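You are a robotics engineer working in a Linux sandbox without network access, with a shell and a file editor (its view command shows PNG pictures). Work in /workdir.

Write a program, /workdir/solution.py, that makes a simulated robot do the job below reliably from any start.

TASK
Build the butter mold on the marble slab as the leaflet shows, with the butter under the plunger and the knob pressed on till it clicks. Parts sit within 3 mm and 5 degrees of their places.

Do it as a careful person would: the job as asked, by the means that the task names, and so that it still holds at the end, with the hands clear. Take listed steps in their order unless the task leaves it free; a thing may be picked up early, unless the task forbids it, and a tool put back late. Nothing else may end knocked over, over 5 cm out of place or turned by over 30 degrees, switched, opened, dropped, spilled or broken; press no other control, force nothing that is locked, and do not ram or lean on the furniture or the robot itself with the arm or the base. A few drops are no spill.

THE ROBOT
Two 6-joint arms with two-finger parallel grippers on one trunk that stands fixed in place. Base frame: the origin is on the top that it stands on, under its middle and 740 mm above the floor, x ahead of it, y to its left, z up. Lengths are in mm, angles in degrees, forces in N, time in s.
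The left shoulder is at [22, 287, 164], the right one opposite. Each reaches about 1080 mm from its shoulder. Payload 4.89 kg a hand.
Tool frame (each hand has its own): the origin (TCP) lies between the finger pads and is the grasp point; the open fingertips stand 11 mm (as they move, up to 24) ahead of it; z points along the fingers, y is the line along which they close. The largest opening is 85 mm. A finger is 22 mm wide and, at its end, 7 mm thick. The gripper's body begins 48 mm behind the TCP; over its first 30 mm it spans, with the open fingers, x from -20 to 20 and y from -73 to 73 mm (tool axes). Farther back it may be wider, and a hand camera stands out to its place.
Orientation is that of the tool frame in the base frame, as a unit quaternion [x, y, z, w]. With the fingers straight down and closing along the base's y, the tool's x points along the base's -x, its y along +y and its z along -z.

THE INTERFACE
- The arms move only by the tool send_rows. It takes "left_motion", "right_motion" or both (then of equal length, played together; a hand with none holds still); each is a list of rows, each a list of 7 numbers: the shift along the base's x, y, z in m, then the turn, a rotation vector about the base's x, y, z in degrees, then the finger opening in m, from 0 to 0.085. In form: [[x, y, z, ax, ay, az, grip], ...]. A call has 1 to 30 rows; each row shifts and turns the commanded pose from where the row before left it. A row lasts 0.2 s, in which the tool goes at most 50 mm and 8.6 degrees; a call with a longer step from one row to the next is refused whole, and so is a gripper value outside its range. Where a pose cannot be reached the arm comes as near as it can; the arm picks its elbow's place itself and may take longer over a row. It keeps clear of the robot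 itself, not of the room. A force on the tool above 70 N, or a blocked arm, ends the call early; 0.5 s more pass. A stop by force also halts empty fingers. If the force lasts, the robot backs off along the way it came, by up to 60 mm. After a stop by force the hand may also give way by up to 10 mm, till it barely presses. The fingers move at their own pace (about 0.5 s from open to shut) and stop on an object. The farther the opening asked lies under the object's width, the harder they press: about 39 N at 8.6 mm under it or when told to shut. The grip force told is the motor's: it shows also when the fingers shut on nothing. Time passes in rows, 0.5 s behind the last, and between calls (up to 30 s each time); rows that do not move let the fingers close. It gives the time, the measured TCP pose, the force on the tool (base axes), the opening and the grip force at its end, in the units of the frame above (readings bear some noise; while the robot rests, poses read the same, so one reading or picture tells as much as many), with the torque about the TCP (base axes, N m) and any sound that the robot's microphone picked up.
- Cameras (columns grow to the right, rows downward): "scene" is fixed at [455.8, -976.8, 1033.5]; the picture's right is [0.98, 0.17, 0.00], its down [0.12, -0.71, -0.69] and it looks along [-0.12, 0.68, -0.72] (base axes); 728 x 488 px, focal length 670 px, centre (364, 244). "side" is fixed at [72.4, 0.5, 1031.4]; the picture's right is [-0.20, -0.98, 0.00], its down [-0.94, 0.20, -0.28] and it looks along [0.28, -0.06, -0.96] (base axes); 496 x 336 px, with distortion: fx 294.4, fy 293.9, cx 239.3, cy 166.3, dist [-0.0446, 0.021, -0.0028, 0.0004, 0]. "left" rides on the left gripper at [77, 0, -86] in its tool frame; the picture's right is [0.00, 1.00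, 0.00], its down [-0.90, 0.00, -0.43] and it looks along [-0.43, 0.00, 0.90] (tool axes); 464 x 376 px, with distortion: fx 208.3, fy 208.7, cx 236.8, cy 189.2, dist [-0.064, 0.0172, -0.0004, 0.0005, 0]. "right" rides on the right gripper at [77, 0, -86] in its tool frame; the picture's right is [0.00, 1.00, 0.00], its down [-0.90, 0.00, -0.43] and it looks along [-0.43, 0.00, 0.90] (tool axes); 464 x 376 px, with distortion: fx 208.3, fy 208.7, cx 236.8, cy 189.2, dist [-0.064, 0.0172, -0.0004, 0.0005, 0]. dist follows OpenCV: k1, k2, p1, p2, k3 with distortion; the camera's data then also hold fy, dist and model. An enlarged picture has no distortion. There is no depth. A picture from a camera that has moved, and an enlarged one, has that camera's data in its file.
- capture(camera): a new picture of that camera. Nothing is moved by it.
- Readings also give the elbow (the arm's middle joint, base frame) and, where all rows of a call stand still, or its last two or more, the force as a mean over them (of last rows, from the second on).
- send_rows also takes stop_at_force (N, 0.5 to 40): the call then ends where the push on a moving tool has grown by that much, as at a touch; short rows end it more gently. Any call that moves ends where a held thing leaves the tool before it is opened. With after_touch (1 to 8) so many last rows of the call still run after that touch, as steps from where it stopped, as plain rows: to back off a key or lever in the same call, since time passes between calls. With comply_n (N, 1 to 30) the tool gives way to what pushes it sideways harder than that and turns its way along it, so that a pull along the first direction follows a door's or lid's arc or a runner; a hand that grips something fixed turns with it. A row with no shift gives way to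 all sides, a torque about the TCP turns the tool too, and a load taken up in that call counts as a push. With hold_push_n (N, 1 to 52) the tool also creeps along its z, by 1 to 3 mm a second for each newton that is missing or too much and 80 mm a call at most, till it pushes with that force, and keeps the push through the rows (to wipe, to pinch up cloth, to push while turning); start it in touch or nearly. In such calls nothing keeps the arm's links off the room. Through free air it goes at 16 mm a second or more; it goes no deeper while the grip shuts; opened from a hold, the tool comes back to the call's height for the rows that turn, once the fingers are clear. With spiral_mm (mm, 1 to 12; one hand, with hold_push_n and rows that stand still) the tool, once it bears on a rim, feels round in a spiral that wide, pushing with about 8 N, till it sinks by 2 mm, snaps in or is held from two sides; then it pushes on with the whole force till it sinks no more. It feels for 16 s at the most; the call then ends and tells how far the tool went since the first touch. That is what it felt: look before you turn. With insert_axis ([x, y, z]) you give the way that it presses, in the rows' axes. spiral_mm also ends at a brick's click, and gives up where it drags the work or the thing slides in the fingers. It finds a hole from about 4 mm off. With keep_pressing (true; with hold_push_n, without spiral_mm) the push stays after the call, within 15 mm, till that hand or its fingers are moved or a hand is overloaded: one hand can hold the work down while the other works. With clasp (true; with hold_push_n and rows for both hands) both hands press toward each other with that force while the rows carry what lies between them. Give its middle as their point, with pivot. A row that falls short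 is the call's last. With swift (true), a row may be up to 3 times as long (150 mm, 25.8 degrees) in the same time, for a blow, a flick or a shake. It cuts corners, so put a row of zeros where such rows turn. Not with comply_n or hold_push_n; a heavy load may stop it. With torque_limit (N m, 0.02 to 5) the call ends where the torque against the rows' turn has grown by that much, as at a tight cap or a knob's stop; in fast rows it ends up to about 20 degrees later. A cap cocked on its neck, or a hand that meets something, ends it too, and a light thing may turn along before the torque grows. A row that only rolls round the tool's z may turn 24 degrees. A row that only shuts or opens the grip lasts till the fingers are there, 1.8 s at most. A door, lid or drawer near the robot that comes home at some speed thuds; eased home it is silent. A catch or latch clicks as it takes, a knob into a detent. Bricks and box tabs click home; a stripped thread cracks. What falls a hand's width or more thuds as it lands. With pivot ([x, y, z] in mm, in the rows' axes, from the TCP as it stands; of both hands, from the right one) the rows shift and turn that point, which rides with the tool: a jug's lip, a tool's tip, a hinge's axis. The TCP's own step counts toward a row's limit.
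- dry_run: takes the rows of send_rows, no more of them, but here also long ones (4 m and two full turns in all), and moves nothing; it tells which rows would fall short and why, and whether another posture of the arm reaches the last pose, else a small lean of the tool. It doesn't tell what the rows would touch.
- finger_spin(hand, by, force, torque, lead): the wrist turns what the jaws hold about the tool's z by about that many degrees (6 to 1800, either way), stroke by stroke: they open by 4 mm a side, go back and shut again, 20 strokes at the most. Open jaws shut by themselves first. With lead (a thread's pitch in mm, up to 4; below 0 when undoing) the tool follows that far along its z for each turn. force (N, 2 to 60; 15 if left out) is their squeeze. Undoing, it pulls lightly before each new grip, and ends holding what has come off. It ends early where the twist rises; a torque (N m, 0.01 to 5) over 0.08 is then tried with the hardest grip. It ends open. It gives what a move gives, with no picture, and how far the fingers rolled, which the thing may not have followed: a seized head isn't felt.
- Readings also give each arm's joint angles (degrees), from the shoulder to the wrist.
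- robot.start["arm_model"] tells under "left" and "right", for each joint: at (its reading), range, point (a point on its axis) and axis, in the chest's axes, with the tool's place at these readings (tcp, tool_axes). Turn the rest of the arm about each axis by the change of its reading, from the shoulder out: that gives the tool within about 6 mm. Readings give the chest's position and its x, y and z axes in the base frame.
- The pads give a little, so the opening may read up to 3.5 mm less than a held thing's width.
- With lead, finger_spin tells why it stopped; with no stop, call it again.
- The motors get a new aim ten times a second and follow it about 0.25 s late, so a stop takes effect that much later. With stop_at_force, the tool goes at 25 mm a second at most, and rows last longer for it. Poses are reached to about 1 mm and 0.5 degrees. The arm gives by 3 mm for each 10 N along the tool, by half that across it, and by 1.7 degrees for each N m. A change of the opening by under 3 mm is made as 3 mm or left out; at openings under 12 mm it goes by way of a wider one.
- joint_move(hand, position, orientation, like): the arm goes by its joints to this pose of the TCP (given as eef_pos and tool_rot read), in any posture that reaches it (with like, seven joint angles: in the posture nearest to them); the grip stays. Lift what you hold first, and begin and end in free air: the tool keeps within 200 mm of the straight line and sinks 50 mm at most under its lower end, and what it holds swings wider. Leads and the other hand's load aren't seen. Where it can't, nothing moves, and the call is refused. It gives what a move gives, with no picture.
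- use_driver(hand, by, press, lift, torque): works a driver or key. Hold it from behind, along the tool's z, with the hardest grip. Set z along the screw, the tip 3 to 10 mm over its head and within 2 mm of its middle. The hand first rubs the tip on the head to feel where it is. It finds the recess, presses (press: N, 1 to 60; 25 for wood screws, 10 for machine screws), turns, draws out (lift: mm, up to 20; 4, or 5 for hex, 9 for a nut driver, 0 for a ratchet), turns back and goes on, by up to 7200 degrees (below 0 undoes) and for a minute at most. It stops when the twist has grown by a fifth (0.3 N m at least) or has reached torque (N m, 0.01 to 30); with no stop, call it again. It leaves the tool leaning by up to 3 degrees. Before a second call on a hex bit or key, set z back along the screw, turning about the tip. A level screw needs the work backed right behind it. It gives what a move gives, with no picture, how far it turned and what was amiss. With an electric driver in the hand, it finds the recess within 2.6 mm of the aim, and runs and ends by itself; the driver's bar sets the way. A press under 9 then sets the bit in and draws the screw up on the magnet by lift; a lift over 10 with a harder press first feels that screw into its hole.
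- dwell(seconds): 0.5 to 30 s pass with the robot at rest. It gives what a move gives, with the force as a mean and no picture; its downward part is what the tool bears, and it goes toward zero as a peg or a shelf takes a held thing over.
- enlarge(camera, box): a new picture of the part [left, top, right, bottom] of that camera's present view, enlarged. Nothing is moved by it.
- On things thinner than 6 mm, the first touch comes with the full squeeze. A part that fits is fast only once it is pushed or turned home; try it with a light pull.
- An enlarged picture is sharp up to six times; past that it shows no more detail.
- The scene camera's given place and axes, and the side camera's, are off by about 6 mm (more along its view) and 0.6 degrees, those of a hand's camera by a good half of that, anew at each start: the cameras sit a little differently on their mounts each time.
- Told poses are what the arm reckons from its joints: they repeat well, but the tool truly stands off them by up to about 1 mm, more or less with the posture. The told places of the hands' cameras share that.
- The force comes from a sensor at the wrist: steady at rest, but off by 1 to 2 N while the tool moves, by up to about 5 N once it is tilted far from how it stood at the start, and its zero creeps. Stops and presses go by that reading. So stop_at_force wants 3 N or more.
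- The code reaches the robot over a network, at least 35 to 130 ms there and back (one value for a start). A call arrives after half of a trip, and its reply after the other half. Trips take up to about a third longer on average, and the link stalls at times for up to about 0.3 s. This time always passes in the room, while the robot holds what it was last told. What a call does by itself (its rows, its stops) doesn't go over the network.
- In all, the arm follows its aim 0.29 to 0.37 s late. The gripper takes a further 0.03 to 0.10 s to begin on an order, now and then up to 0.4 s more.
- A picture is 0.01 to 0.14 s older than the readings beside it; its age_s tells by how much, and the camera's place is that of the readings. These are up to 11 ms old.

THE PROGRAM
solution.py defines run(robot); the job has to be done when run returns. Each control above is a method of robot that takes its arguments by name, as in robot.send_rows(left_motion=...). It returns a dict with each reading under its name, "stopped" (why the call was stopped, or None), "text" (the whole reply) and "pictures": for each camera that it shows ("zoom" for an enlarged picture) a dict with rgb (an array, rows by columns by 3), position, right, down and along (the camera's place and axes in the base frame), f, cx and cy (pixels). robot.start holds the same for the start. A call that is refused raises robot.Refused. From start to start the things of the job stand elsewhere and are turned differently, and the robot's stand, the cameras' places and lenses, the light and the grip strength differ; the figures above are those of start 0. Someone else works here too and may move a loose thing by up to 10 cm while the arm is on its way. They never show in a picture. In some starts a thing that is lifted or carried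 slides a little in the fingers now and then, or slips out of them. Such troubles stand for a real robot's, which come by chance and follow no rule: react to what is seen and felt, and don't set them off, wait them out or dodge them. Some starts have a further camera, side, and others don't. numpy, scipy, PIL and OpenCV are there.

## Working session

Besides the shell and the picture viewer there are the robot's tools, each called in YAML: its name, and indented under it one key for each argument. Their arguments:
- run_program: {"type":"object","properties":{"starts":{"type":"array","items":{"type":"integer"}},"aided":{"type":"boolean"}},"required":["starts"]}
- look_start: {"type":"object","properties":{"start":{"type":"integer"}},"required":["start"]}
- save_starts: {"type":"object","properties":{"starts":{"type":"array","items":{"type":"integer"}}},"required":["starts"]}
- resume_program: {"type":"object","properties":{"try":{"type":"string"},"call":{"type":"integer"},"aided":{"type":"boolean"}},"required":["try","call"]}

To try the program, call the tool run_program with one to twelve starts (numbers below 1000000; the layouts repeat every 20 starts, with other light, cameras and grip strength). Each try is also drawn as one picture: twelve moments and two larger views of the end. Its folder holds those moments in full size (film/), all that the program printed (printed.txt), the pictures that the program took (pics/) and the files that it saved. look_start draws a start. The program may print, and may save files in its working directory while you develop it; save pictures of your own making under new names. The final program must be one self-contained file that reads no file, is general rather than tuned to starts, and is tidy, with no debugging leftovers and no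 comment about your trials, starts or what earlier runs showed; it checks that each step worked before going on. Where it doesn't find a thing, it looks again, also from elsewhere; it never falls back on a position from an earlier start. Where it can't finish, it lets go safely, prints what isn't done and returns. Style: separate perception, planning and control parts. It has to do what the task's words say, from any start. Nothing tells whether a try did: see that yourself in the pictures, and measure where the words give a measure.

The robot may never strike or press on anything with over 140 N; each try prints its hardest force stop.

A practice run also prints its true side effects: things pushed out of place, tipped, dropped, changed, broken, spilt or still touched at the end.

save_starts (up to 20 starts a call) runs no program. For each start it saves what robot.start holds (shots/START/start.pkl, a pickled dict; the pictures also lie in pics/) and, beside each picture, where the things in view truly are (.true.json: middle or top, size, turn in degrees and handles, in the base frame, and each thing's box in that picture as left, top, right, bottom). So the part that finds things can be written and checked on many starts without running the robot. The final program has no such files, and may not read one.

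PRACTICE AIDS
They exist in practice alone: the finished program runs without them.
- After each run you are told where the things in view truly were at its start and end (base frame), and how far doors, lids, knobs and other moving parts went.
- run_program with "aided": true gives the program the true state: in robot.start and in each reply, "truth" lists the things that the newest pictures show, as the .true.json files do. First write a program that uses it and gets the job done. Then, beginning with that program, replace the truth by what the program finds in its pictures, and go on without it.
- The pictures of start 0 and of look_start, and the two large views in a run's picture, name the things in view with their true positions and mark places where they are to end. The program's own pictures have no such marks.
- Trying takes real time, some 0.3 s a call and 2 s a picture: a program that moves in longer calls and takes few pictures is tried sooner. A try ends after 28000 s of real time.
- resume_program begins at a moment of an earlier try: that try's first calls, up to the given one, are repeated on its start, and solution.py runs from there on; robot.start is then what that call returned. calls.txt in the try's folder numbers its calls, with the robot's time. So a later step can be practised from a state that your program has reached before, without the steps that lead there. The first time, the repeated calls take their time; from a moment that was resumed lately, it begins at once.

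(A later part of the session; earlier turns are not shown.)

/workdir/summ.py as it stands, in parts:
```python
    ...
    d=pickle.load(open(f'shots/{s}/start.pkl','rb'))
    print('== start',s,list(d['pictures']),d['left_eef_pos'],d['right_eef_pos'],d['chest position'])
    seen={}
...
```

View /tmp/m.png

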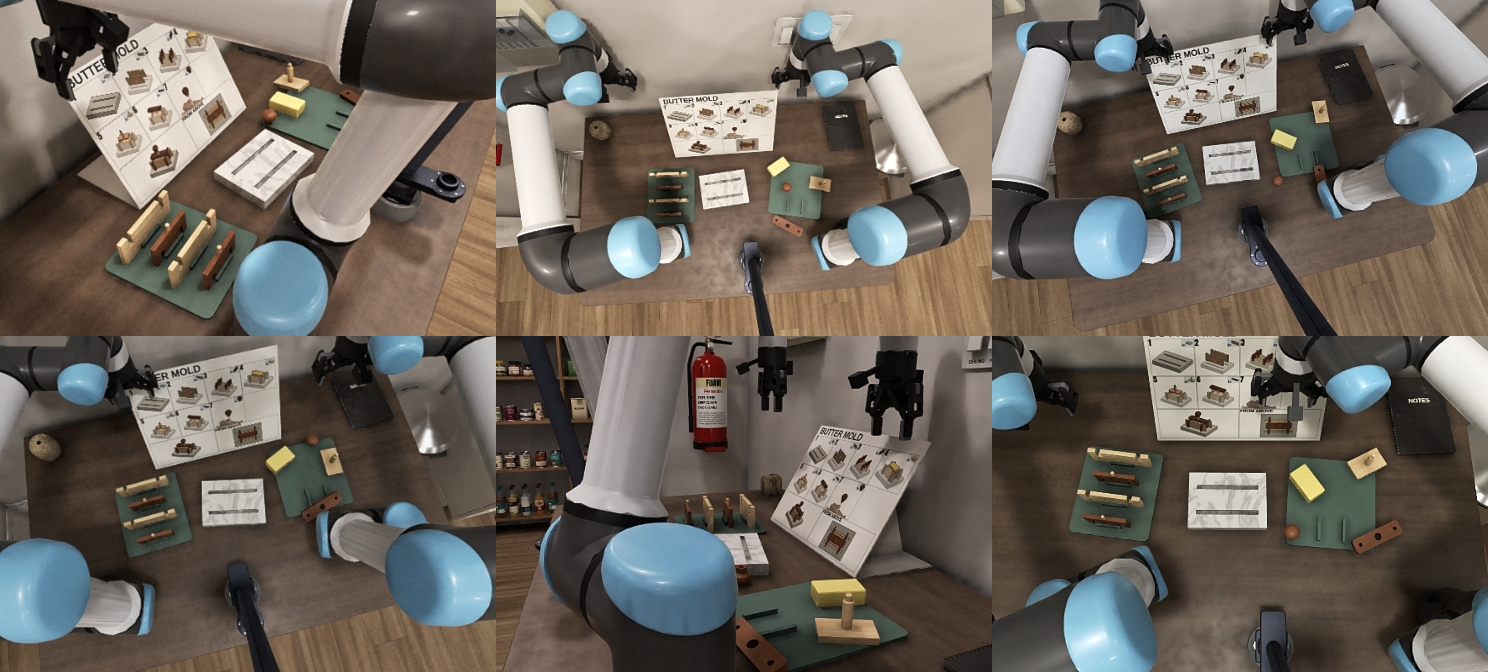

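```bash
mkdir -p /workdir/dev; cd /workdir/dev; cat > kin0.py <<'E'
import numpy as np, pickle, cv2, time
from scipy.spatial.transform import Rotation as Ro
def pose(R=np.eye(3), p=(0,0,0)):
    T=np.eye(4); T[:3,:3]=R; T[:3,3]=p; return T
def rot(ax,deg): return Ro.from_euler(ax,deg,degrees=True).as_matrix()
DOWN=np.diag([-1.,1,-1])
SIDE={'right':1.,'left':-1.}
LIM=np.array([[-170,170],[-95,112],[2,164],[-66,273],[-170,170],[-175,175.]])
def ik(hand,T):
    T=np.asarray(T).reshape(-1,4,4); m=np.array([1,SIDE[hand],1.])
    x,z,p=T[:,:3,0]*m,T[:,:3,2]*m,T[:,:3,3]*m
    P=p-242*z-[60,-420,164]
    with np.errstate(invalid='ignore'):
        q1=np.arctan2(P[:,1],P[:,0])-np.arcsin(134/np.hypot(P[:,0],P[:,1]))
        u=np.c_[np.cos(q1),np.sin(q1),0*q1]; n=np.c_[-np.sin(q1),np.cos(q1),0*q1]
        a=np.cross(z,n); a/=np.linalg.norm(a,axis=1)[:,None]
        W=P-100*a; wu,wz=(W*u).sum(1),W[:,2]
        q3=np.arccos((wu**2+wz**2-425**2-392**2)/(2*425*392))
        q2=np.arctan2(wu,wz)-np.arctan2(392*np.sin(q3),425+392*np.cos(q3))
        q4=q2+q3+np.arctan2(a[:,2],(a*u).sum(1))
        q5=np.arccos((z*n).sum(1)); q6=np.arctan2((np.cross(-a,x)*z).sum(1),-(a*x).sum(1))
    return np.degrees(np.c_[q1,q2,q3,q4,q5,q6])
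def chain(hand,q):
    q=np.radians(np.asarray(q,float).reshape(-1,6)); m=np.array([1,SIDE[hand],1.])
    c,s=np.cos(q[:,:1]),np.sin(q[:,:1]); u=np.c_[c,s,0*c]; n=np.c_[-s,c,0*c]; up=np.array([0,0,1.])
    d=lambda t:np.sin(t)[:,None]*u+np.cos(t)[:,None]*up
    d1,d2,a=d(q[:,1]),d(q[:,1]+q[:,2]),d(q[:,1]+q[:,2]-q[:,3]+np.pi/2)
    z=np.cos(q[:,4:5])*n-np.sin(q[:,4:5])*np.cross(a,n)
    x=-np.cos(q[:,5:6])*a-np.sin(q[:,5:6])*np.cross(z,a)
    S=np.array([60,-420,164.])+0*u; E=S+425*d1+7*n; W=E+392*d2; P=W+127*n+100*a
    T=np.tile(np.eye(4),(len(q),1,1)); T[:,:3,0]=x*m; T[:,:3,2]=z*m; T[:,:3,1]=np.cross(z*m,x*m); T[:,:3,3]=(P+242*z)*m
    return T,dict(S=S*m,E=E*m,W=W*m,P=P*m,n=n*m,d1=d1*m,d2=d2*m,a=a*m,z=z*m)
def fk(hand,q): return chain(hand,q)[0]
def rows_for(Ts,g):
    out=[]
    for A,B in zip(Ts[:-1],Ts[1:]):
        out.append([float(v) for v in (*((B[:3,3]-A[:3,3])/1000),*Ro.from_matrix(B[:3,:3]@A[:3,:3].T).as_rotvec(degrees=True),g/1000)])
    return out
class A:
    def __init__(s,robot): s.r=robot; s.last=robot.start; s.D={}
    def pose(s,h): return pose(Ro.from_quat(s.last[h+'_tool_rot']).as_matrix(),s.last[h+'_eef_pos'])
    def move(s,h,T,g=85,**k):
        T0=s.pose(h); q0=ik(h,T0)[0]; q1=ik(h,T)[0]
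        for n in range(1,80):
            t=np.linspace(0,1,n+1)[:,None]; Ts=fk(h,q0+(q1-q0)*t); Ts[:,:3,3]=T0[:3,3]+(T[:3,3]-T0[:3,3])*t
            rows=rows_for(Ts,g); r=np.array(rows)
            if np.linalg.norm(r[:,:3],axis=1).max()<.045 and np.linalg.norm(r[:,3:6],axis=1).max()<8.4: break
        rows+=[[0]*6+[g/1000]]*3
        for i in range(0,len(rows),30):
            s.last=s.r.send_rows(**{h+'_motion':rows[i:i+30]},**k)
        e=s.pose(h)[:3,3]-T[:3,3]
        if np.linalg.norm(e)>2 or s.last['stopped']: print(h,'asked',T[:3,3].round(),'err',e.round(1),s.last['stopped'])
        return s.last
    def ok(s,h,T):
        q=ik(h,T)[0]
        if not (np.all(q>LIM[:,0]+3) and np.all(q<LIM[:,1]-3)): return False
        T0=s.pose(h); q0=ik(h,T0)[0]; t=np.linspace(0,1,9)[:,None]; Ts=fk(h,q0+(q-q0)*t); Ts[:,:3,3]=T0[:3,3]+(T[:3,3]-T0[:3,3])*t
        return 'every row' in s.r.dry_run(**{h+'_motion':rows_for(Ts,85)})['text']
    def snap(s,name,cam,box=None):
        r=s.r.capture(camera=cam) if box is None else s.r.enlarge(camera=cam,box=[int(b) for b in box])
        P=dict(r['pictures'][cam if box is None else 'zoom']); P['truth']=r.get('truth'); P['hand']=cam
        if cam in SIDE: P['tool']=s.pose(cam); P['gap']=s.last[cam+'_finger_gap']
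        s.D[name]=P; return P
    def at(s,name,cam,X,rad):
        T=s.pose(cam)@CAM; d=np.linalg.inv(T)@np.r_[X,1]; u=np.array([236.8,189.2])+208.3*d[:2]/d[2]; w=rad*208.3/d[2]
        return s.snap(name,cam,[max(0,u[0]-w),max(0,u[1]-w*.8),min(464,u[0]+w),min(376,u[1]+w*.8)])
CAM=pose(np.array([[0,1,0],[-.9023,0,-.4311],[-.4311,0,.9023]]).T,[77,0,-86])
def look(X,dist,yaw,pitch=0,roll=0):
    R=rot('z',yaw)@rot('y',pitch)@rot('x',roll)@DOWN
    d=R@np.array([-np.sin(np.radians(10)),0,np.cos(np.radians(10))])
    return pose(R,np.array(X)-dist*d-R@CAM[:3,3])
E
cat > gather1.py <<'E'
def run(robot):
    a=A(robot)
    T={t['name']:t for t in robot.start['truth']}
    a.move('left',pose(DOWN,[400,560,330]))
    a.move('right',pose(DOWN,[400,-300,330]))
    rng=np.random.default_rng(0); data=[]
    T0=a.pose('right')
    while len(data)<250:
        ang=np.radians(rng.uniform(0,100)); r=rng.uniform(120,260)
        lean=rng.normal(size=3)*[25,25,0]
        G=pose(Ro.from_rotvec(lean,degrees=True).as_matrix()@rot('z',rng.uniform(-180,180))@DOWN,[60+r*np.cos(ang),-420+r*np.sin(ang),rng.uniform(15,150)])
        S=G.copy(); d=(G[:3,3]-242*G[:3,2]-[60,-420,0])*[1,1,0]; S[:3,3]+=d/np.linalg.norm(d)*(330-np.linalg.norm(d))+[0,0,60]
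        q=ik('right',[S,G])
        if np.linalg.norm(d)>260 or not np.all(np.isfinite(q)) or not np.all((q[0]>LIM[:,0]+3)&(q[0]<LIM[:,1]-3)) or abs(q[1,5]-q[0,5])>90: continue
        q0=ik('right',T0)[0]; Ts=list(fk('right',q0+(q[0]-q0)*np.linspace(0,1,5)[:,None]))
        for t in np.linspace(0,1,21)[1:]:
            X=G.copy(); X[:3,3]=S[:3,3]+(G[:3,3]-S[:3,3])*t; Ts.append(X)
        try: r=robot.dry_run(right_motion=rows_for(Ts,50))
        except robot.Refused as e: print(e); continue
        data.append((np.array(Ts),r['text']))
    a.D['dry']=data
    s=np.array(T['marble slab']['centre'])+[0,0,14]
    for h in ('right','left'):
        k=0
        for yaw,pitch,roll,dist in ((0,0,0,260),(0,0,0,200),(90,0,0,230),(-90,0,0,230),(45,-20,0,230),(-45,-20,0,230),(0,0,25,230),(0,0,-25,230),(150*SIDE[h],10,0,230)):
            G=look(s,dist,yaw,pitch,roll)
            if a.ok(h,G): a.move(h,G); a.at(f'slab_{h}{k}',h,s,115); k+=1
        a.move(h,pose(DOWN,[400,-300 if h=='right' else 560,330]))
    for n,k,rad,h in (('mold yoke','yoke',80,'right'),('butter plunger','plunger',60,'right'),('plunger knob','knob',35,'right'),('cold butter block','butter',60,'right'),('short mold board','short',70,'left'),('long mold board','long',90,'left')):
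        t=max([t for t in robot.start['truth'] if t['name']==n],key=lambda t:t['centre'][0]); s=np.array(t['centre']); i=0
        for yaw,pitch,roll in ((0,10,0),(90,-20,0),(-90,-20,0),(0,-35,0),(0,0,40),(0,0,-40),(60,-45,0),(-60,-45,0)):
            G=look(s,250,yaw,pitch,roll)
            if a.ok(h,G): a.move(h,G); a.at(f'{k}_{h}{i}',h,s,rad); i+=1
        a.move(h,pose(DOWN,[400,-300 if h=='right' else 560,330]))
    a.move('left',pose(DOWN,[400,200,300]))
    a.move('right',pose(rot('x',60)@rot('z',90)@DOWN,[400,-100,400]))
    a.snap('grip0','right')
    a.move('left',pose(rot('z',90)@DOWN,[400,200,300]),g=10)
    a.snap('grip1','right')
    a.at('grip2','right',[400,200,380],150)
    a.snap('own10','left')
    a.move('left',pose(DOWN,[400,200,300]),g=40)
    a.at('grip3','right',[400,200,380],150)
    a.snap('own40','left')
    pickle.dump(a.D,open('D.pkl','wb'))
E
cat kin0.py gather1.py > ../solution.py; python3 -c "
from kin0 import *
d=pickle.load(open('../shots/0/start.pkl','rb'))
for h in SIDE:
    T=pose(Ro.from_quat(d[h+'_tool_rot']).as_matrix(),d[h+'_eef_pos']); print(ik(h,T),d[h+'_joint angles'],abs(fk(h,ik(h,T))-T).max())
print(ik('right',pose(Ro.from_quat([-0.001, 0.977, -0.002, 0.213]).as_matrix(),[447.0, -39.6, 250.4])),[36.7, 0.3, 0.0, 112.6, 133.0, 104.5, 34.0])
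"
```

```text
[[-6.72264809 10.66815064 87.15440175 97.93636933 89.98669936 -6.60804336]] [-6.7, 10.7, 0.0, 87.1, 97.9, 90.0, -6.6] 1.1368683772161603e-13
[[ 16.22808555   7.75415605  93.15900754 100.91316359  90.
   16.11349402]] [16.2, 7.7, 0.0, 93.2, 101.0, 90.0, 16.1] 1.1368683772161603e-13
[[ 36.77389161   0.34833225 112.59229575 132.96244812 104.5946422
   34.06672761]] [36.7, 0.3, 0.0, 112.6, 133.0, 104.5, 34.0]
```

run_program:
  starts: [9]
  aided: true

```text
start 9: the program ran to its end; ended at 342 s after 452 calls; force stops 0; side effects: none; picture: runs/005_start9/film.png
truly, at the start (base frame, mm): marble slab middle [321.0, 119.0, 14.0], turned -84.0 degrees; long mold board middle [407.0, 395.0, 38.0], turned -78.0 degrees; short mold board middle [355.0, 383.0, 42.0], turned -78.0 degrees; long mold board middle [302.0, 372.0, 38.0], turned -78.0 degrees; short mold board middle [249.0, 360.0, 42.0], turned -78.0 degrees; cold butter block middle [371.0, -106.0, 23.0], turned -81.0 degrees; butter plunger middle [389.0, -261.0, 42.0], turned -83.0 degrees; mold yoke middle [242.0, -242.0, 14.0], turned 15.0 degrees; plunger knob middle [299.0, -104.0, 26.0], turned 55.0 degrees; butter mold leaflet middle [599.0, 90.0, 133.0], turned -90.0 degrees; ball of twine middle [626.0, 660.0, 35.0], turned -160.0 degrees; green parts board middle [311.0, -172.0, 9.0], turned -81.0 degrees; green rack board middle [328.0, 378.0, 10.0], turned -78.0 degrees
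truly, at the end (base frame, mm): marble slab middle [321.0, 119.0, 14.0], turned -84.0 degrees; long mold board middle [407.0, 395.0, 38.0], turned -78.0 degrees; short mold board middle [355.0, 383.0, 42.0], turned -78.0 degrees; long mold board middle [302.0, 372.0, 38.0], turned -78.0 degrees; short mold board middle [249.0, 360.0, 42.0], turned -78.0 degrees; cold butter block middle [371.0, -106.0, 23.0], turned -81.0 degrees; butter plunger middle [389.0, -261.0, 42.0], turned -83.0 degrees; mold yoke middle [242.0, -242.0, 14.0], turned 15.0 degrees; plunger knob middle [299.0, -104.0, 26.0], turned 55.0 degrees; butter mold leaflet middle [599.0, 90.0, 133.0], turned -90.0 degrees; green rack board middle [328.0, 378.0, 10.0], turned -78.0 degrees; green parts board middle [311.0, -172.0, 9.0], turned -81.0 degrees
right asked [312. 110. 173.] err [-1.3  0.6  1.4] None
right asked [ 326. -184.  160.] err [1.2 2.2 0.3] None
```

```bash
cd /workdir; cat runs/005_start9/printed.txt | head -20; python3 -c "
import pickle,numpy as np
from PIL import Image
D=pickle.load(open('runs/005_start9/D.pkl','rb'))
ks=[k for k in D if k!='dry']; print(ks)
import collections,re
print(collections.Counter(re.sub(r'[\d\.\-]+(, [\d\.\-]+)*','#',t)[:110] for _,t in D['dry']))
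def mont(keys,out,cols,sc=1):
    w,h=int(464*sc),int(384*sc); M=Image.new('RGB',(w*cols,h*((len(keys)+cols-1)//cols)))
    for i,k in enumerate(keys):
        im=Image.fromarray(D[k]['rgb']); M.paste(im.resize((int(im.width*sc),int(im.height*sc))),(i%cols*w,i//cols*h))
    M.save(out)
mont(['grip0','grip1','grip2','grip3','own10','own40'],'/tmp/m.png',3)
mont([k for k in ks if k[:4] in('yoke','plun','knob','shor','long')],'/tmp/m2.png',7,.45)
"
```

```text
right asked [312. 110. 173.] err [-1.3  0.6  1.4] None
right asked [ 326. -184.  160.] err [1.2 2.2 0.3] None
['slab_right0', 'slab_right1', 'slab_right2', 'slab_right3', 'slab_right4', 'slab_right5', 'slab_right6', 'slab_right7', 'slab_right8', 'slab_left0', 'slab_left1', 'slab_left2', 'slab_left3', 'slab_left4', 'slab_left5', 'slab_left6', 'slab_left7', 'slab_left8', 'yoke_right0', 'yoke_right1', 'yoke_right2', 'yoke_right3', 'yoke_right4', 'plunger_right0', 'plunger_right1', 'plunger_right2', 'plunger_right3', 'plunger_right4', 'plunger_right5', 'plunger_right6', 'plunger_right7', 'knob_right0', 'knob_right1', 'knob_right2', 'knob_right3', 'knob_right4', 'knob_right5', 'knob_right6', 'butter_right0', 'butter_right1', 'butter_right2', 'butter_right3', 'butter_right4', 'butter_right5', 'butter_right6', 'butter_right7', 'short_left0', 'short_left1', 'short_left2', 'short_left3', 'short_left4', 'short_left5', 'long_left0', 'long_left1', 'long_left2', 'long_left3', 'long_left4', 'long_left5', 'long_left6', 'grip0', 'grip1', 'grip2', 'own10', 'grip3', 'own40']
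Counter({"right hand would fall short: row # (row #: the arm would meet the robot's body; short by # mm and # degrees; n": 180, 'every row is in reach': 48, "right hand would fall short: row # (row #: the arm would meet the robot's body; short by # mm and # degrees; a": 19, 'right hand would fall short: row # (row #: joint # at its end (# is at the shoulder); short by # mm and # degr': 3})
```

View /tmp/m.png

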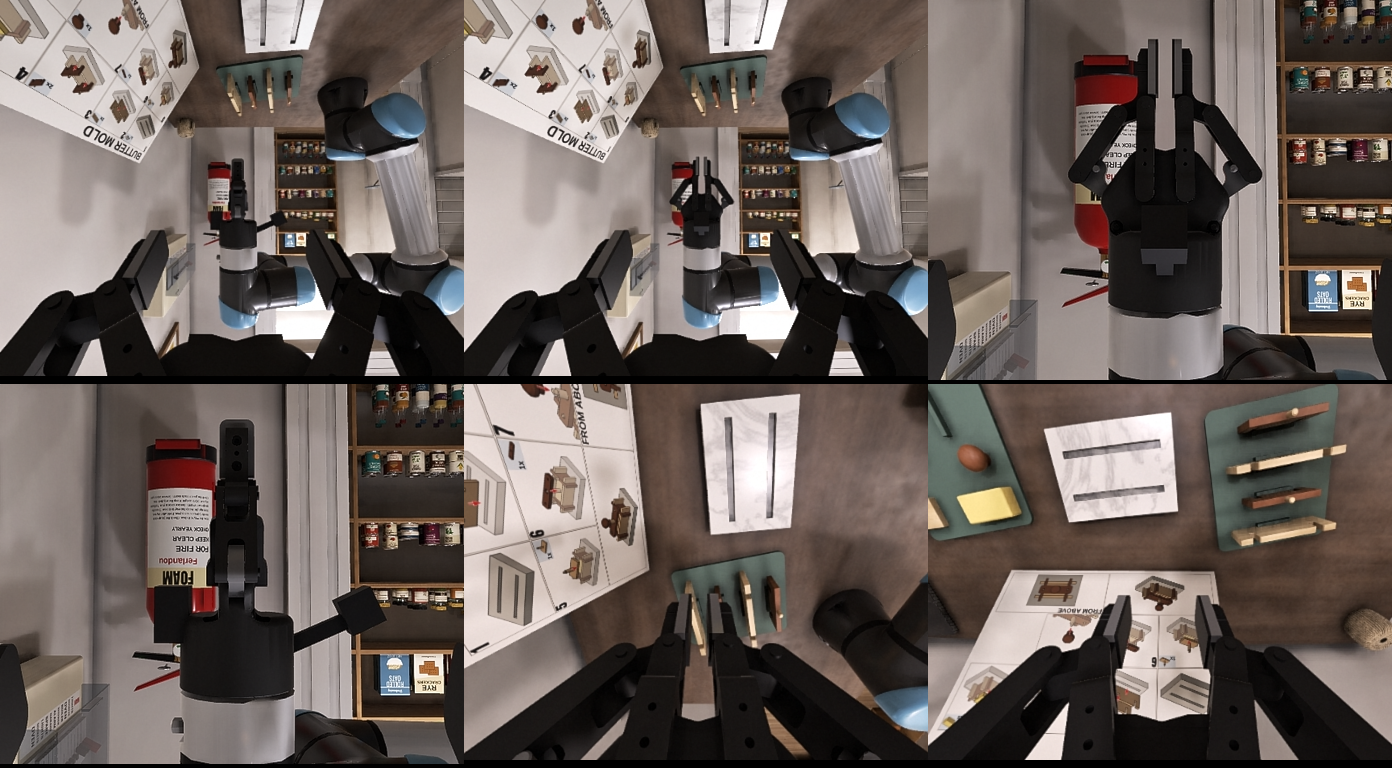

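View /tmp/m2.png

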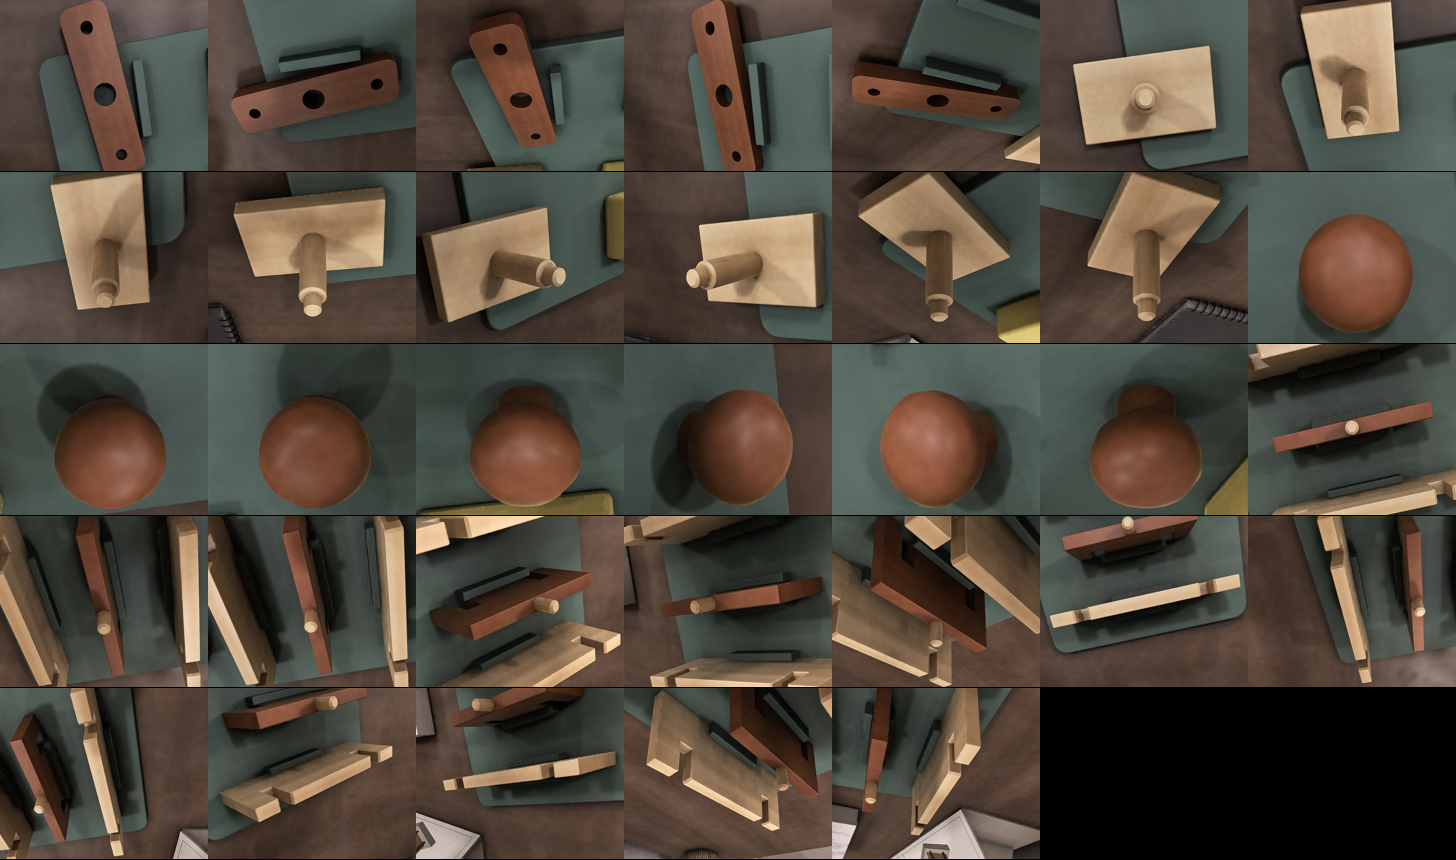

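```bash
cd /workdir/dev; cat > fit0.py <<'E'
from kin0 import *
from scipy.optimize import least_squares
from PIL import Image
def unit(v): return v/np.maximum(np.linalg.norm(v,axis=-1,keepdims=True),1e-9)
def apply(T,P): return P@T[:3,:3].T+T[:3,3]
def twist(x): return pose(Ro.from_rotvec(x[3:6],degrees=True).as_matrix(),x[:3])
def loft(rings,hollow=False):
    R=np.array(rings,float); N=np.roll(R,-1,1)
    side=unit(np.cross(N[:-1]-R[:-1]+N[1:]-R[1:],R[1:]-R[:-1]))*(-1 if hollow else 1)
    ax=unit(np.cross(R[0],N[0]).sum(0)); cap=np.broadcast_to(ax,R[:1].shape)
    F=np.concatenate([-cap,side,cap])
    around=np.stack([R,N,F[:-1],F[1:]],2).reshape(-1,4,3)
    along=np.stack([R[:-1],R[1:],side,np.roll(side,1,1)],2).reshape(-1,4,3)
    return np.concatenate([around,along])
def circle(r,x=0,n=32):
    t=np.arange(n)*2*np.pi/n; return np.c_[x+r*np.cos(t),r*np.sin(t)]
def rect(a,b,r=0,y=0):
    if not r: return np.array([[a,b],[-a,b],[-a,-b],[a,-b]])/2+[0,y]
    t=np.radians(np.linspace(0,90,6)); return np.concatenate([c+r*np.c_[np.cos(t+k*np.pi/2),np.sin(t+k*np.pi/2)] for k,c in enumerate(rect(a-2*r,b-2*r))])
def flat(o,z): return np.c_[o,np.full(len(o),z)]
def prism(o,z0,z1): return [flat(o,z0),flat(o,z1)]
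def lathe(pr,x=0): return [flat(circle(r,x),z) for r,z in pr]
def upright(o,t): o=np.array(o,float); return [np.c_[o[:,0],np.full(len(o),y),o[:,1]] for y in (t/2,-t/2)]
from scipy.spatial import ConvexHull
def hull(rings):
    return np.unique(ConvexHull(np.concatenate(rings)).equations.round(5),axis=0)
def box(x0,x1,w,z0,z1): return hull(prism(rect(x1-x0,w)+[(x0+x1)/2,0],z0,z1))
def slab(L=190,W=140,gl=152,gw=12,gy=32,gd=8):
    return np.concatenate([loft(prism(rect(L,W),0,28))]+[loft(prism(rect(gl,gw,y=s*gy),28-gd,28),True) for s in(-1,1)]),[box(-L/2,L/2,W,0,28)]
def longb(L=150,t=10,nx=50,nw=12,nd=22,H=60):
    a,b=nx-nw/2,nx+nw/2; h=[(L/2,0),(L/2,H),(b,H),(b,H-nd),(a,H-nd),(a,H)]
    return loft(upright(h+[(-x,z) for x,z in h[::-1]],t)),[box(-L/2,L/2,t,0,H-nd),box(-a,a,t,0,H),box(b,L/2,t,0,H),box(-L/2,-b,t,0,H)]
def short(L=104,t=10,nx=32,nw=12,nd=28,H=52,pr=4,tr=3,ch=2,top=68):
    a,b=nx-nw/2,nx+nw/2; h=[(a,0),(a,nd),(b,nd),(b,0),(L/2,0),(L/2,H)]; peg=lathe([(pr,H),(pr,top-ch),(tr,top)])
    return np.concatenate([loft(upright(h+[(-x,z) for x,z in h[::-1]],t)),loft(peg)]),[box(-L/2,L/2,t,nd,H),box(-a,a,t,0,H),box(b,L/2,t,0,H),box(-L/2,-b,t,0,H),hull(peg)]
def yoke(L=132,W=36,r=8,cr=9.5,hr=5,hx=50,H=12):
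    b=prism(rect(L,W,r),0,H)
    return np.concatenate([loft(b)]+[loft(lathe([(q,0),(q,H)],x),True) for q,x in((cr,0),(hr,hx),(hr,-hx))]),[hull(b)]
def plunger(L=88,W=52,H=10,sr=8,sh=55,sc=1.5,st=6.8,tr=5,tc=1.5,tt=4,top=67):
    b=prism(rect(L,W),0,H); s=lathe([(sr,H),(sr,sh-sc),(st,sh)]); t=lathe([(tr,sh),(tr,top-tc),(tt,top)])
    return np.concatenate([loft(b),loft(s),loft(t)]),[hull(b),hull(s),hull(t)]
def knob(nr=10.5,nh=11,R=19,zc=22,H=14):
    t=np.radians(np.linspace(-52,84,14)); b=lathe(list(zip(R*np.cos(t),zc+H*np.sin(t)))); n=lathe([(nr,0),(nr,nh)])
    return np.concatenate([loft(b),loft(n)]),[hull(b),hull(n)]
def butter(L=84,W=48,H=30,r=3):
    t=np.radians([10,30,50,70,90]); k=r*(1-np.sin(t)); z=r*(1-np.cos(t))
    b=[flat(rect(L-2*a,W-2*a,r-a+.01),c) for a,c in list(zip(k,z))+list(zip(k[::-1],H-z[::-1]))]
    return loft(b),[hull(b)]
def hidden(P,C,planes):
    s=P@planes[:,:3].T+planes[:,3]+.25; d=(C-P)@planes[:,:3].T
    with np.errstate(all='ignore'): t=-s/d
    return np.where(d<0,t,0).max(1).clip(0)<np.where(d>0,t,1).min(1).clip(max=1)
class V:
    def __init__(s,P):
        s.P=P; s.T0=pose(Ro.from_matrix(np.c_[P['right'],P['down'],P['along']]).as_matrix(),P['position']); s.f=P['f']; s.c=np.array([P['cx'],P['cy']])+OFF
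        s.img=cv2.GaussianBlur(P['rgb'].astype(np.float32),(0,0),.8); s.T=s.T0
    def proj(s,X,T=None):
        d=apply(np.linalg.inv(s.T if T is None else T),X); return s.c+s.f*d[:,:2]/d[:,2:]
OFF=np.array([-.5,-.5])
def samples(E,solids,T,v,step=2.5):
    n=np.maximum(1,np.round(np.linalg.norm(E[:,1]-E[:,0],axis=1)/step)).astype(int); idx=np.repeat(np.arange(len(E)),n); fr=np.concatenate([(np.arange(k)+.5)/k for k in n])
    e=E[idx]; P=e[:,0]+fr[:,None]*(e[:,1]-e[:,0]); C=apply(np.linalg.inv(T),v.T[:3,3])
    f1=((C-P)*e[:,2]).sum(1)>0; f2=((C-P)*e[:,3]).sum(1)>0
    ok=(f1!=f2)|((f1|f2)&((e[:,2]*e[:,3]).sum(1)<.8))
    for s in solids: ok[ok]=~hidden(P[ok],C,s)
    return idx[ok],fr[ok]
def pts(E,idx,fr): e=E[idx]; return e[:,0]+fr[:,None]*(e[:,1]-e[:,0]),unit(e[:,1]-e[:,0])
def match(E,solids,T,v,rng):
    idx,fr=samples(E,solids,T,v); P,t=pts(E,idx,fr); u=v.proj(apply(T,P)); d=unit(v.proj(apply(T,P+.1*t))-u); n=np.c_[-d[:,1],d[:,0]]
    h,w=v.img.shape[:2]; ok=(u[:,0]>4)&(u[:,0]<w-5)&(u[:,1]>4)&(u[:,1]<h-5); idx,fr,u,d,n=idx[ok],fr[ok],u[ok],d[ok],n[ok]
    s=np.arange(-rng-1,rng+1.1,.5); pr=0
    for k in(-1.5,0,1.5):
        g=(u[:,None]+s[None,:,None]*n[:,None]+k*d[:,None]).astype(np.float32); pr=pr+cv2.remap(v.img,g[...,0],g[...,1],cv2.INTER_CUBIC,borderMode=cv2.BORDER_REPLICATE)/3
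    G=np.linalg.norm(pr[:,2:]-pr[:,:-2],axis=2); s=s[1:-1]; pk=(G[:,1:-1]>=G[:,:-2])&(G[:,1:-1]>=G[:,2:])
    sc=G[:,1:-1]*pk*np.exp(-.5*(s[1:-1]/rng)**2); j=sc.argmax(1)+1; i=np.arange(len(j)); a,b,c=G[i,j-1],G[i,j],G[i,j+1]
    o=s[j]+.5*(.5*(a-c)/np.minimum(a-2*b+c,-1e-6)).clip(-1,1); ok=sc.max(1)>5
    return idx[ok],fr[ok],(u+o[:,None]*n)[ok],n[ok]
def overlay(E,solids,T,v,sc=2):
    im=cv2.resize(v.P['rgb'],None,fx=sc,fy=sc,interpolation=cv2.INTER_CUBIC); idx,fr=samples(E,solids,T,v,1.5)
    for p in v.proj(apply(T,pts(E,idx,fr)[0])): cv2.circle(im,tuple(((p+.5)*sc-.5).round().astype(int).tolist()),1,(0,255,255),-1)
    return cv2.copyMakeBorder(im,0,400*sc-im.shape[0],0,0,cv2.BORDER_CONSTANT) if im.shape[0]<400*sc else im[:400*sc]
def setcal(vs,x):
    for v in vs: Tt=v.P['tool']; v.T=Tt@pose(p=CAM[:3,3])@twist(x)@pose(p=-CAM[:3,3])@np.linalg.inv(Tt)@v.T0
import inspect
def fit(fn,T,vs,free=(),cal=None,fitcal=False,level=False,perview=0,rngs=(14,10,6,4,3,2,2),dims=None):
    dims=dims or {k:float(p.default) for k,p in inspect.signature(fn).parameters.items()}
    cal=np.zeros(6) if cal is None else cal; pv=np.zeros((len(vs),3))
    def place(c,pv):
        setcal(vs,c)
        for v,o in zip(vs,pv): v.T=pose(p=o)@v.T
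    for it,r in enumerate(rngs):
        place(cal,pv); E,S=fn(**dims); M=[match(E,S,T,v,r) for v in vs]; fr=free if it>1 else ()
        def res(x):
            place(cal+x[6:12]*fitcal,pv+x[12+len(fr):].reshape(-1,3)*(perview>0)); E2=fn(**{**dims,**{k:dims[k]+d for k,d in zip(fr,x[12:])}})[0] if any(x[12:12+len(fr)]) else E
            T2=T@twist(x[:6]*([1,1,0,0,0,1] if level else 1))
            return np.concatenate([((v.proj(apply(T2,pts(E2,i,f)[0]))-u)*n).sum(1) for v,(i,f,u,n) in zip(vs,M)]+[x*.02,((pv+x[12+len(fr):].reshape(-1,3))*perview).ravel()])
        o=least_squares(res,np.zeros(12+len(fr)+3*len(vs)),loss='cauchy',f_scale=max(.4,r/5),diff_step=None,max_nfev=8); x=o.x
        T=T@twist(x[:6]*([1,1,0,0,0,1] if level else 1)); cal=cal+x[6:12]*fitcal; pv=pv+x[12+len(fr):].reshape(-1,3)*(perview>0)
        for k,d in zip(fr,x[12:]): dims[k]+=d
    place(cal,pv)
    print(fn.__name__,'p',T[:3,3].round(2),'ypr',Ro.from_matrix(T[:3,:3]).as_euler('ZYX',degrees=True).round(2),'cal',cal.round(2),'med',np.median(abs(o.fun)).round(2),{k:round(float(v),2) for k,v in dims.items()})
    if perview: print(pv.round(2).tolist())
    return T,cal,dims
E
cat > dims.py <<'E'
from fit0 import *
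D=pickle.load(open('../runs/005_start9/D.pkl','rb'))
views=lambda p:[V(D[k]) for k in D if k.startswith(p)]
cal={}
for h in SIDE:
    vs=views('slab_'+h)
    T,c,d=fit(slab,pose(rot('z',-84),[321,119,0]),vs,fitcal=True,level=True,free=('gl','gw','gy'))
    T,c,d=fit(slab,T,vs,cal=c,dims=d,fitcal=True,level=True,free=('gl','gw','gy','L','W'),perview=.5,rngs=(4,3,2,2))
    cal[h]=c
ims=[overlay(*slab(**d),T,vs[4])]
for fn,pre,h,p,yaw,free in ((longb,'long','left',[407,395,8],-78,'L t nx nw nd'),(short,'short','left',[355,383,8],-78,'L t nx nw H pr tr ch'),(yoke,'yoke','right',[242,-242,8],15,'L W r cr hr hx'),(plunger,'plunger','right',[389,-261,8],-83,'L W H sr sh sc st tr tc tt top'),(knob,'knob','right',[299,-104,8],0,'nr R zc H'),(butter,'butter','right',[371,-106,8],-81,'L W r')):
    vs=views(pre); T,c,d=fit(fn,pose(rot('z',yaw),p),vs,cal=cal[h],level=True,free=free.split(),perview=2,rngs=(8,6,6,6,4,3,2,2))
    ims.append(overlay(*fn(**d),T,vs[{'long':3,'short':3,'knob':6,'plunger':5}.get(pre,1)]))
Image.fromarray(np.vstack([np.hstack(ims[i:i+2]) for i in (1,3,5)])).resize((1392,1800)).save('/tmp/m.png')
pickle.dump(cal,open('cal9.pkl','wb'))
E
time python3 dims.py
```

```text
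slab p [320.95 118.46   0.  ] ypr [-83.74   0.     0.  ] cal [ 5.97  0.62 -3.35  0.33 -0.07 -0.02] med 0.19 {'L': 190.0, 'W': 140.0, 'gl': 151.69, 'gw': 11.24, 'gy': 32.03, 'gd': 8.0}
slab p [320.96 118.48   0.  ] ypr [-84.18   0.     0.  ] cal [ 1.017e+01  1.160e+00 -2.634e+01  3.400e-01  1.000e-02  4.400e-01] med 0.08 {'L': 209.2, 'W': 153.88, 'gl': 166.77, 'gw': 12.34, 'gy': 35.2, 'gd': 8.0}
[[-0.4, 0.08, 3.17], [0.5, -0.04, -2.97], [-0.17, 0.11, -0.04], [-0.0, 0.16, 0.0], [0.16, 0.01, 0.1], [0.13, -0.22, 0.15], [-0.08, 0.24, 0.16], [-0.21, -0.36, 0.0], [0.12, -0.03, 0.05]]
slab p [320.59 118.92   0.  ] ypr [-84.16   0.     0.  ] cal [-0.53  0.72 -0.32  0.01 -0.42 -0.16] med 0.17 {'L': 190.0, 'W': 140.0, 'gl': 151.46, 'gw': 11.18, 'gy': 32.0, 'gd': 8.0}
slab p [320.56 118.92   0.  ] ypr [-84.15   0.     0.  ] cal [  2.85   0.7  -18.84  -0.    -0.44  -0.16] med 0.08 {'L': 205.81, 'W': 151.41, 'gl': 163.9, 'gw': 12.09, 'gy': 34.61, 'gd': 8.0}
[[-0.38, -0.09, 2.94], [0.49, -0.11, -2.27], [-0.06, -0.05, 0.12], [-0.11, 0.02, -0.03], [-0.0, 0.23, 0.08], [0.21, -0.04, -0.17], [0.01, 0.08, 0.02], [-0.16, -0.06, 0.1], [0.07, 0.04, 0.11]]
longb p [406.86 395.24   8.  ] ypr [-77.71   0.     0.  ] cal [  2.85   0.7  -18.84  -0.    -0.44  -0.16] med 0.2 {'L': 153.69, 't': 10.17, 'nx': 51.01, 'nw': 11.04, 'nd': 26.56, 'H': 60.0}
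[[-0.17, 0.65, -13.52], [-0.27, 8.06, -11.67], [0.07, -5.5, -10.9], [0.36, -6.2, -0.07], [1.96, -7.52, -9.69], [1.74, -0.04, -2.9], [5.25, -8.27, -7.44]]
short p [352.06 377.16   8.  ] ypr [-77.79   0.     0.  ] cal [  2.85   0.7  -18.84  -0.    -0.44  -0.16] med 0.24 {'L': 106.6, 't': 10.09, 'nx': 33.1, 'nw': 11.68, 'nd': 28.0, 'H': 52.82, 'pr': 4.13, 'tr': 4.18, 'ch': 0.04, 'top': 68.0}
[[-2.13, -5.84, -10.67], [-1.9, -0.03, -9.8], [-2.15, -11.91, -10.26], [-0.06, 1.47, -8.06], [0.15, -14.16, -9.11], [2.92, 2.42, -6.41]]
yoke p [ 241.63 -231.85    8.  ] ypr [15.22  0.    0.  ] cal [ 1.017e+01  1.160e+00 -2.634e+01  3.400e-01  1.000e-02  4.400e-01] med 0.06 {'L': 133.32, 'W': 36.36, 'r': 8.19, 'cr': 8.96, 'hr': 4.69, 'hx': 50.51, 'H': 12.0}
[[0.04, 10.61, -21.53], [-0.39, 0.02, -18.55], [0.03, 11.39, -4.01], [3.75, -2.75, -16.07], [8.44, -4.4, -12.46]]
plunger p [ 389.02 -261.77    8.  ] ypr [-83.12   0.     0.  ] cal [ 1.017e+01  1.160e+00 -2.634e+01  3.400e-01  1.000e-02  4.400e-01] med 0.13 {'L': 96.21, 'W': 56.82, 'H': 0.01, 'sr': 8.77, 'sh': 50.06, 'sc': 1.74, 'st': 7.14, 'tr': 5.53, 'tc': 1.7, 'tt': 3.87, 'top': 61.01}
[[0.03, 0.08, -8.82], [-0.05, -0.2, -8.83], [-0.08, 0.09, -9.24], [0.43, -0.0, -8.88], [-0.06, 0.08, -8.71], [-0.0, 0.1, -9.14], [-0.01, -0.23, -8.88], [0.36, -0.31, -9.22]]
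knob p [ 298.48 -104.27    8.  ] ypr [-1.15  0.    0.  ] cal [ 1.017e+01  1.160e+00 -2.634e+01  3.400e-01  1.000e-02  4.400e-01] med 0.29 {'nr': 11.48, 'nh': 11.0, 'R': 20.89, 'zc': 24.76, 'H': 17.91}
[[-0.46, -0.07, -3.09], [-0.28, 0.78, -0.0], [-0.07, -0.9, 0.87], [0.98, 0.24, 0.78], [0.23, 1.53, 0.09], [0.02, -1.34, 0.06], [0.53, -0.97, 1.13]]
butter p [ 370.82 -105.81    8.  ] ypr [-80.8   0.    0. ] cal [ 1.017e+01  1.160e+00 -2.634e+01  3.400e-01  1.000e-02  4.400e-01] med 0.07 {'L': 90.47, 'W': 52.88, 'H': 30.0, 'r': 4.43}
[[-0.08, 0.03, 0.01], [0.03, -0.89, -0.11], [0.12, -0.51, -0.17], [-0.87, 0.11, -0.25], [0.69, 2.21, -2.42], [-0.88, 3.35, 0.26], [-0.04, -0.02, -1.26], [2.07, -3.87, -2.82]]
real	0m40.039s
user	1m8.461s
sys	0m0.413s
```

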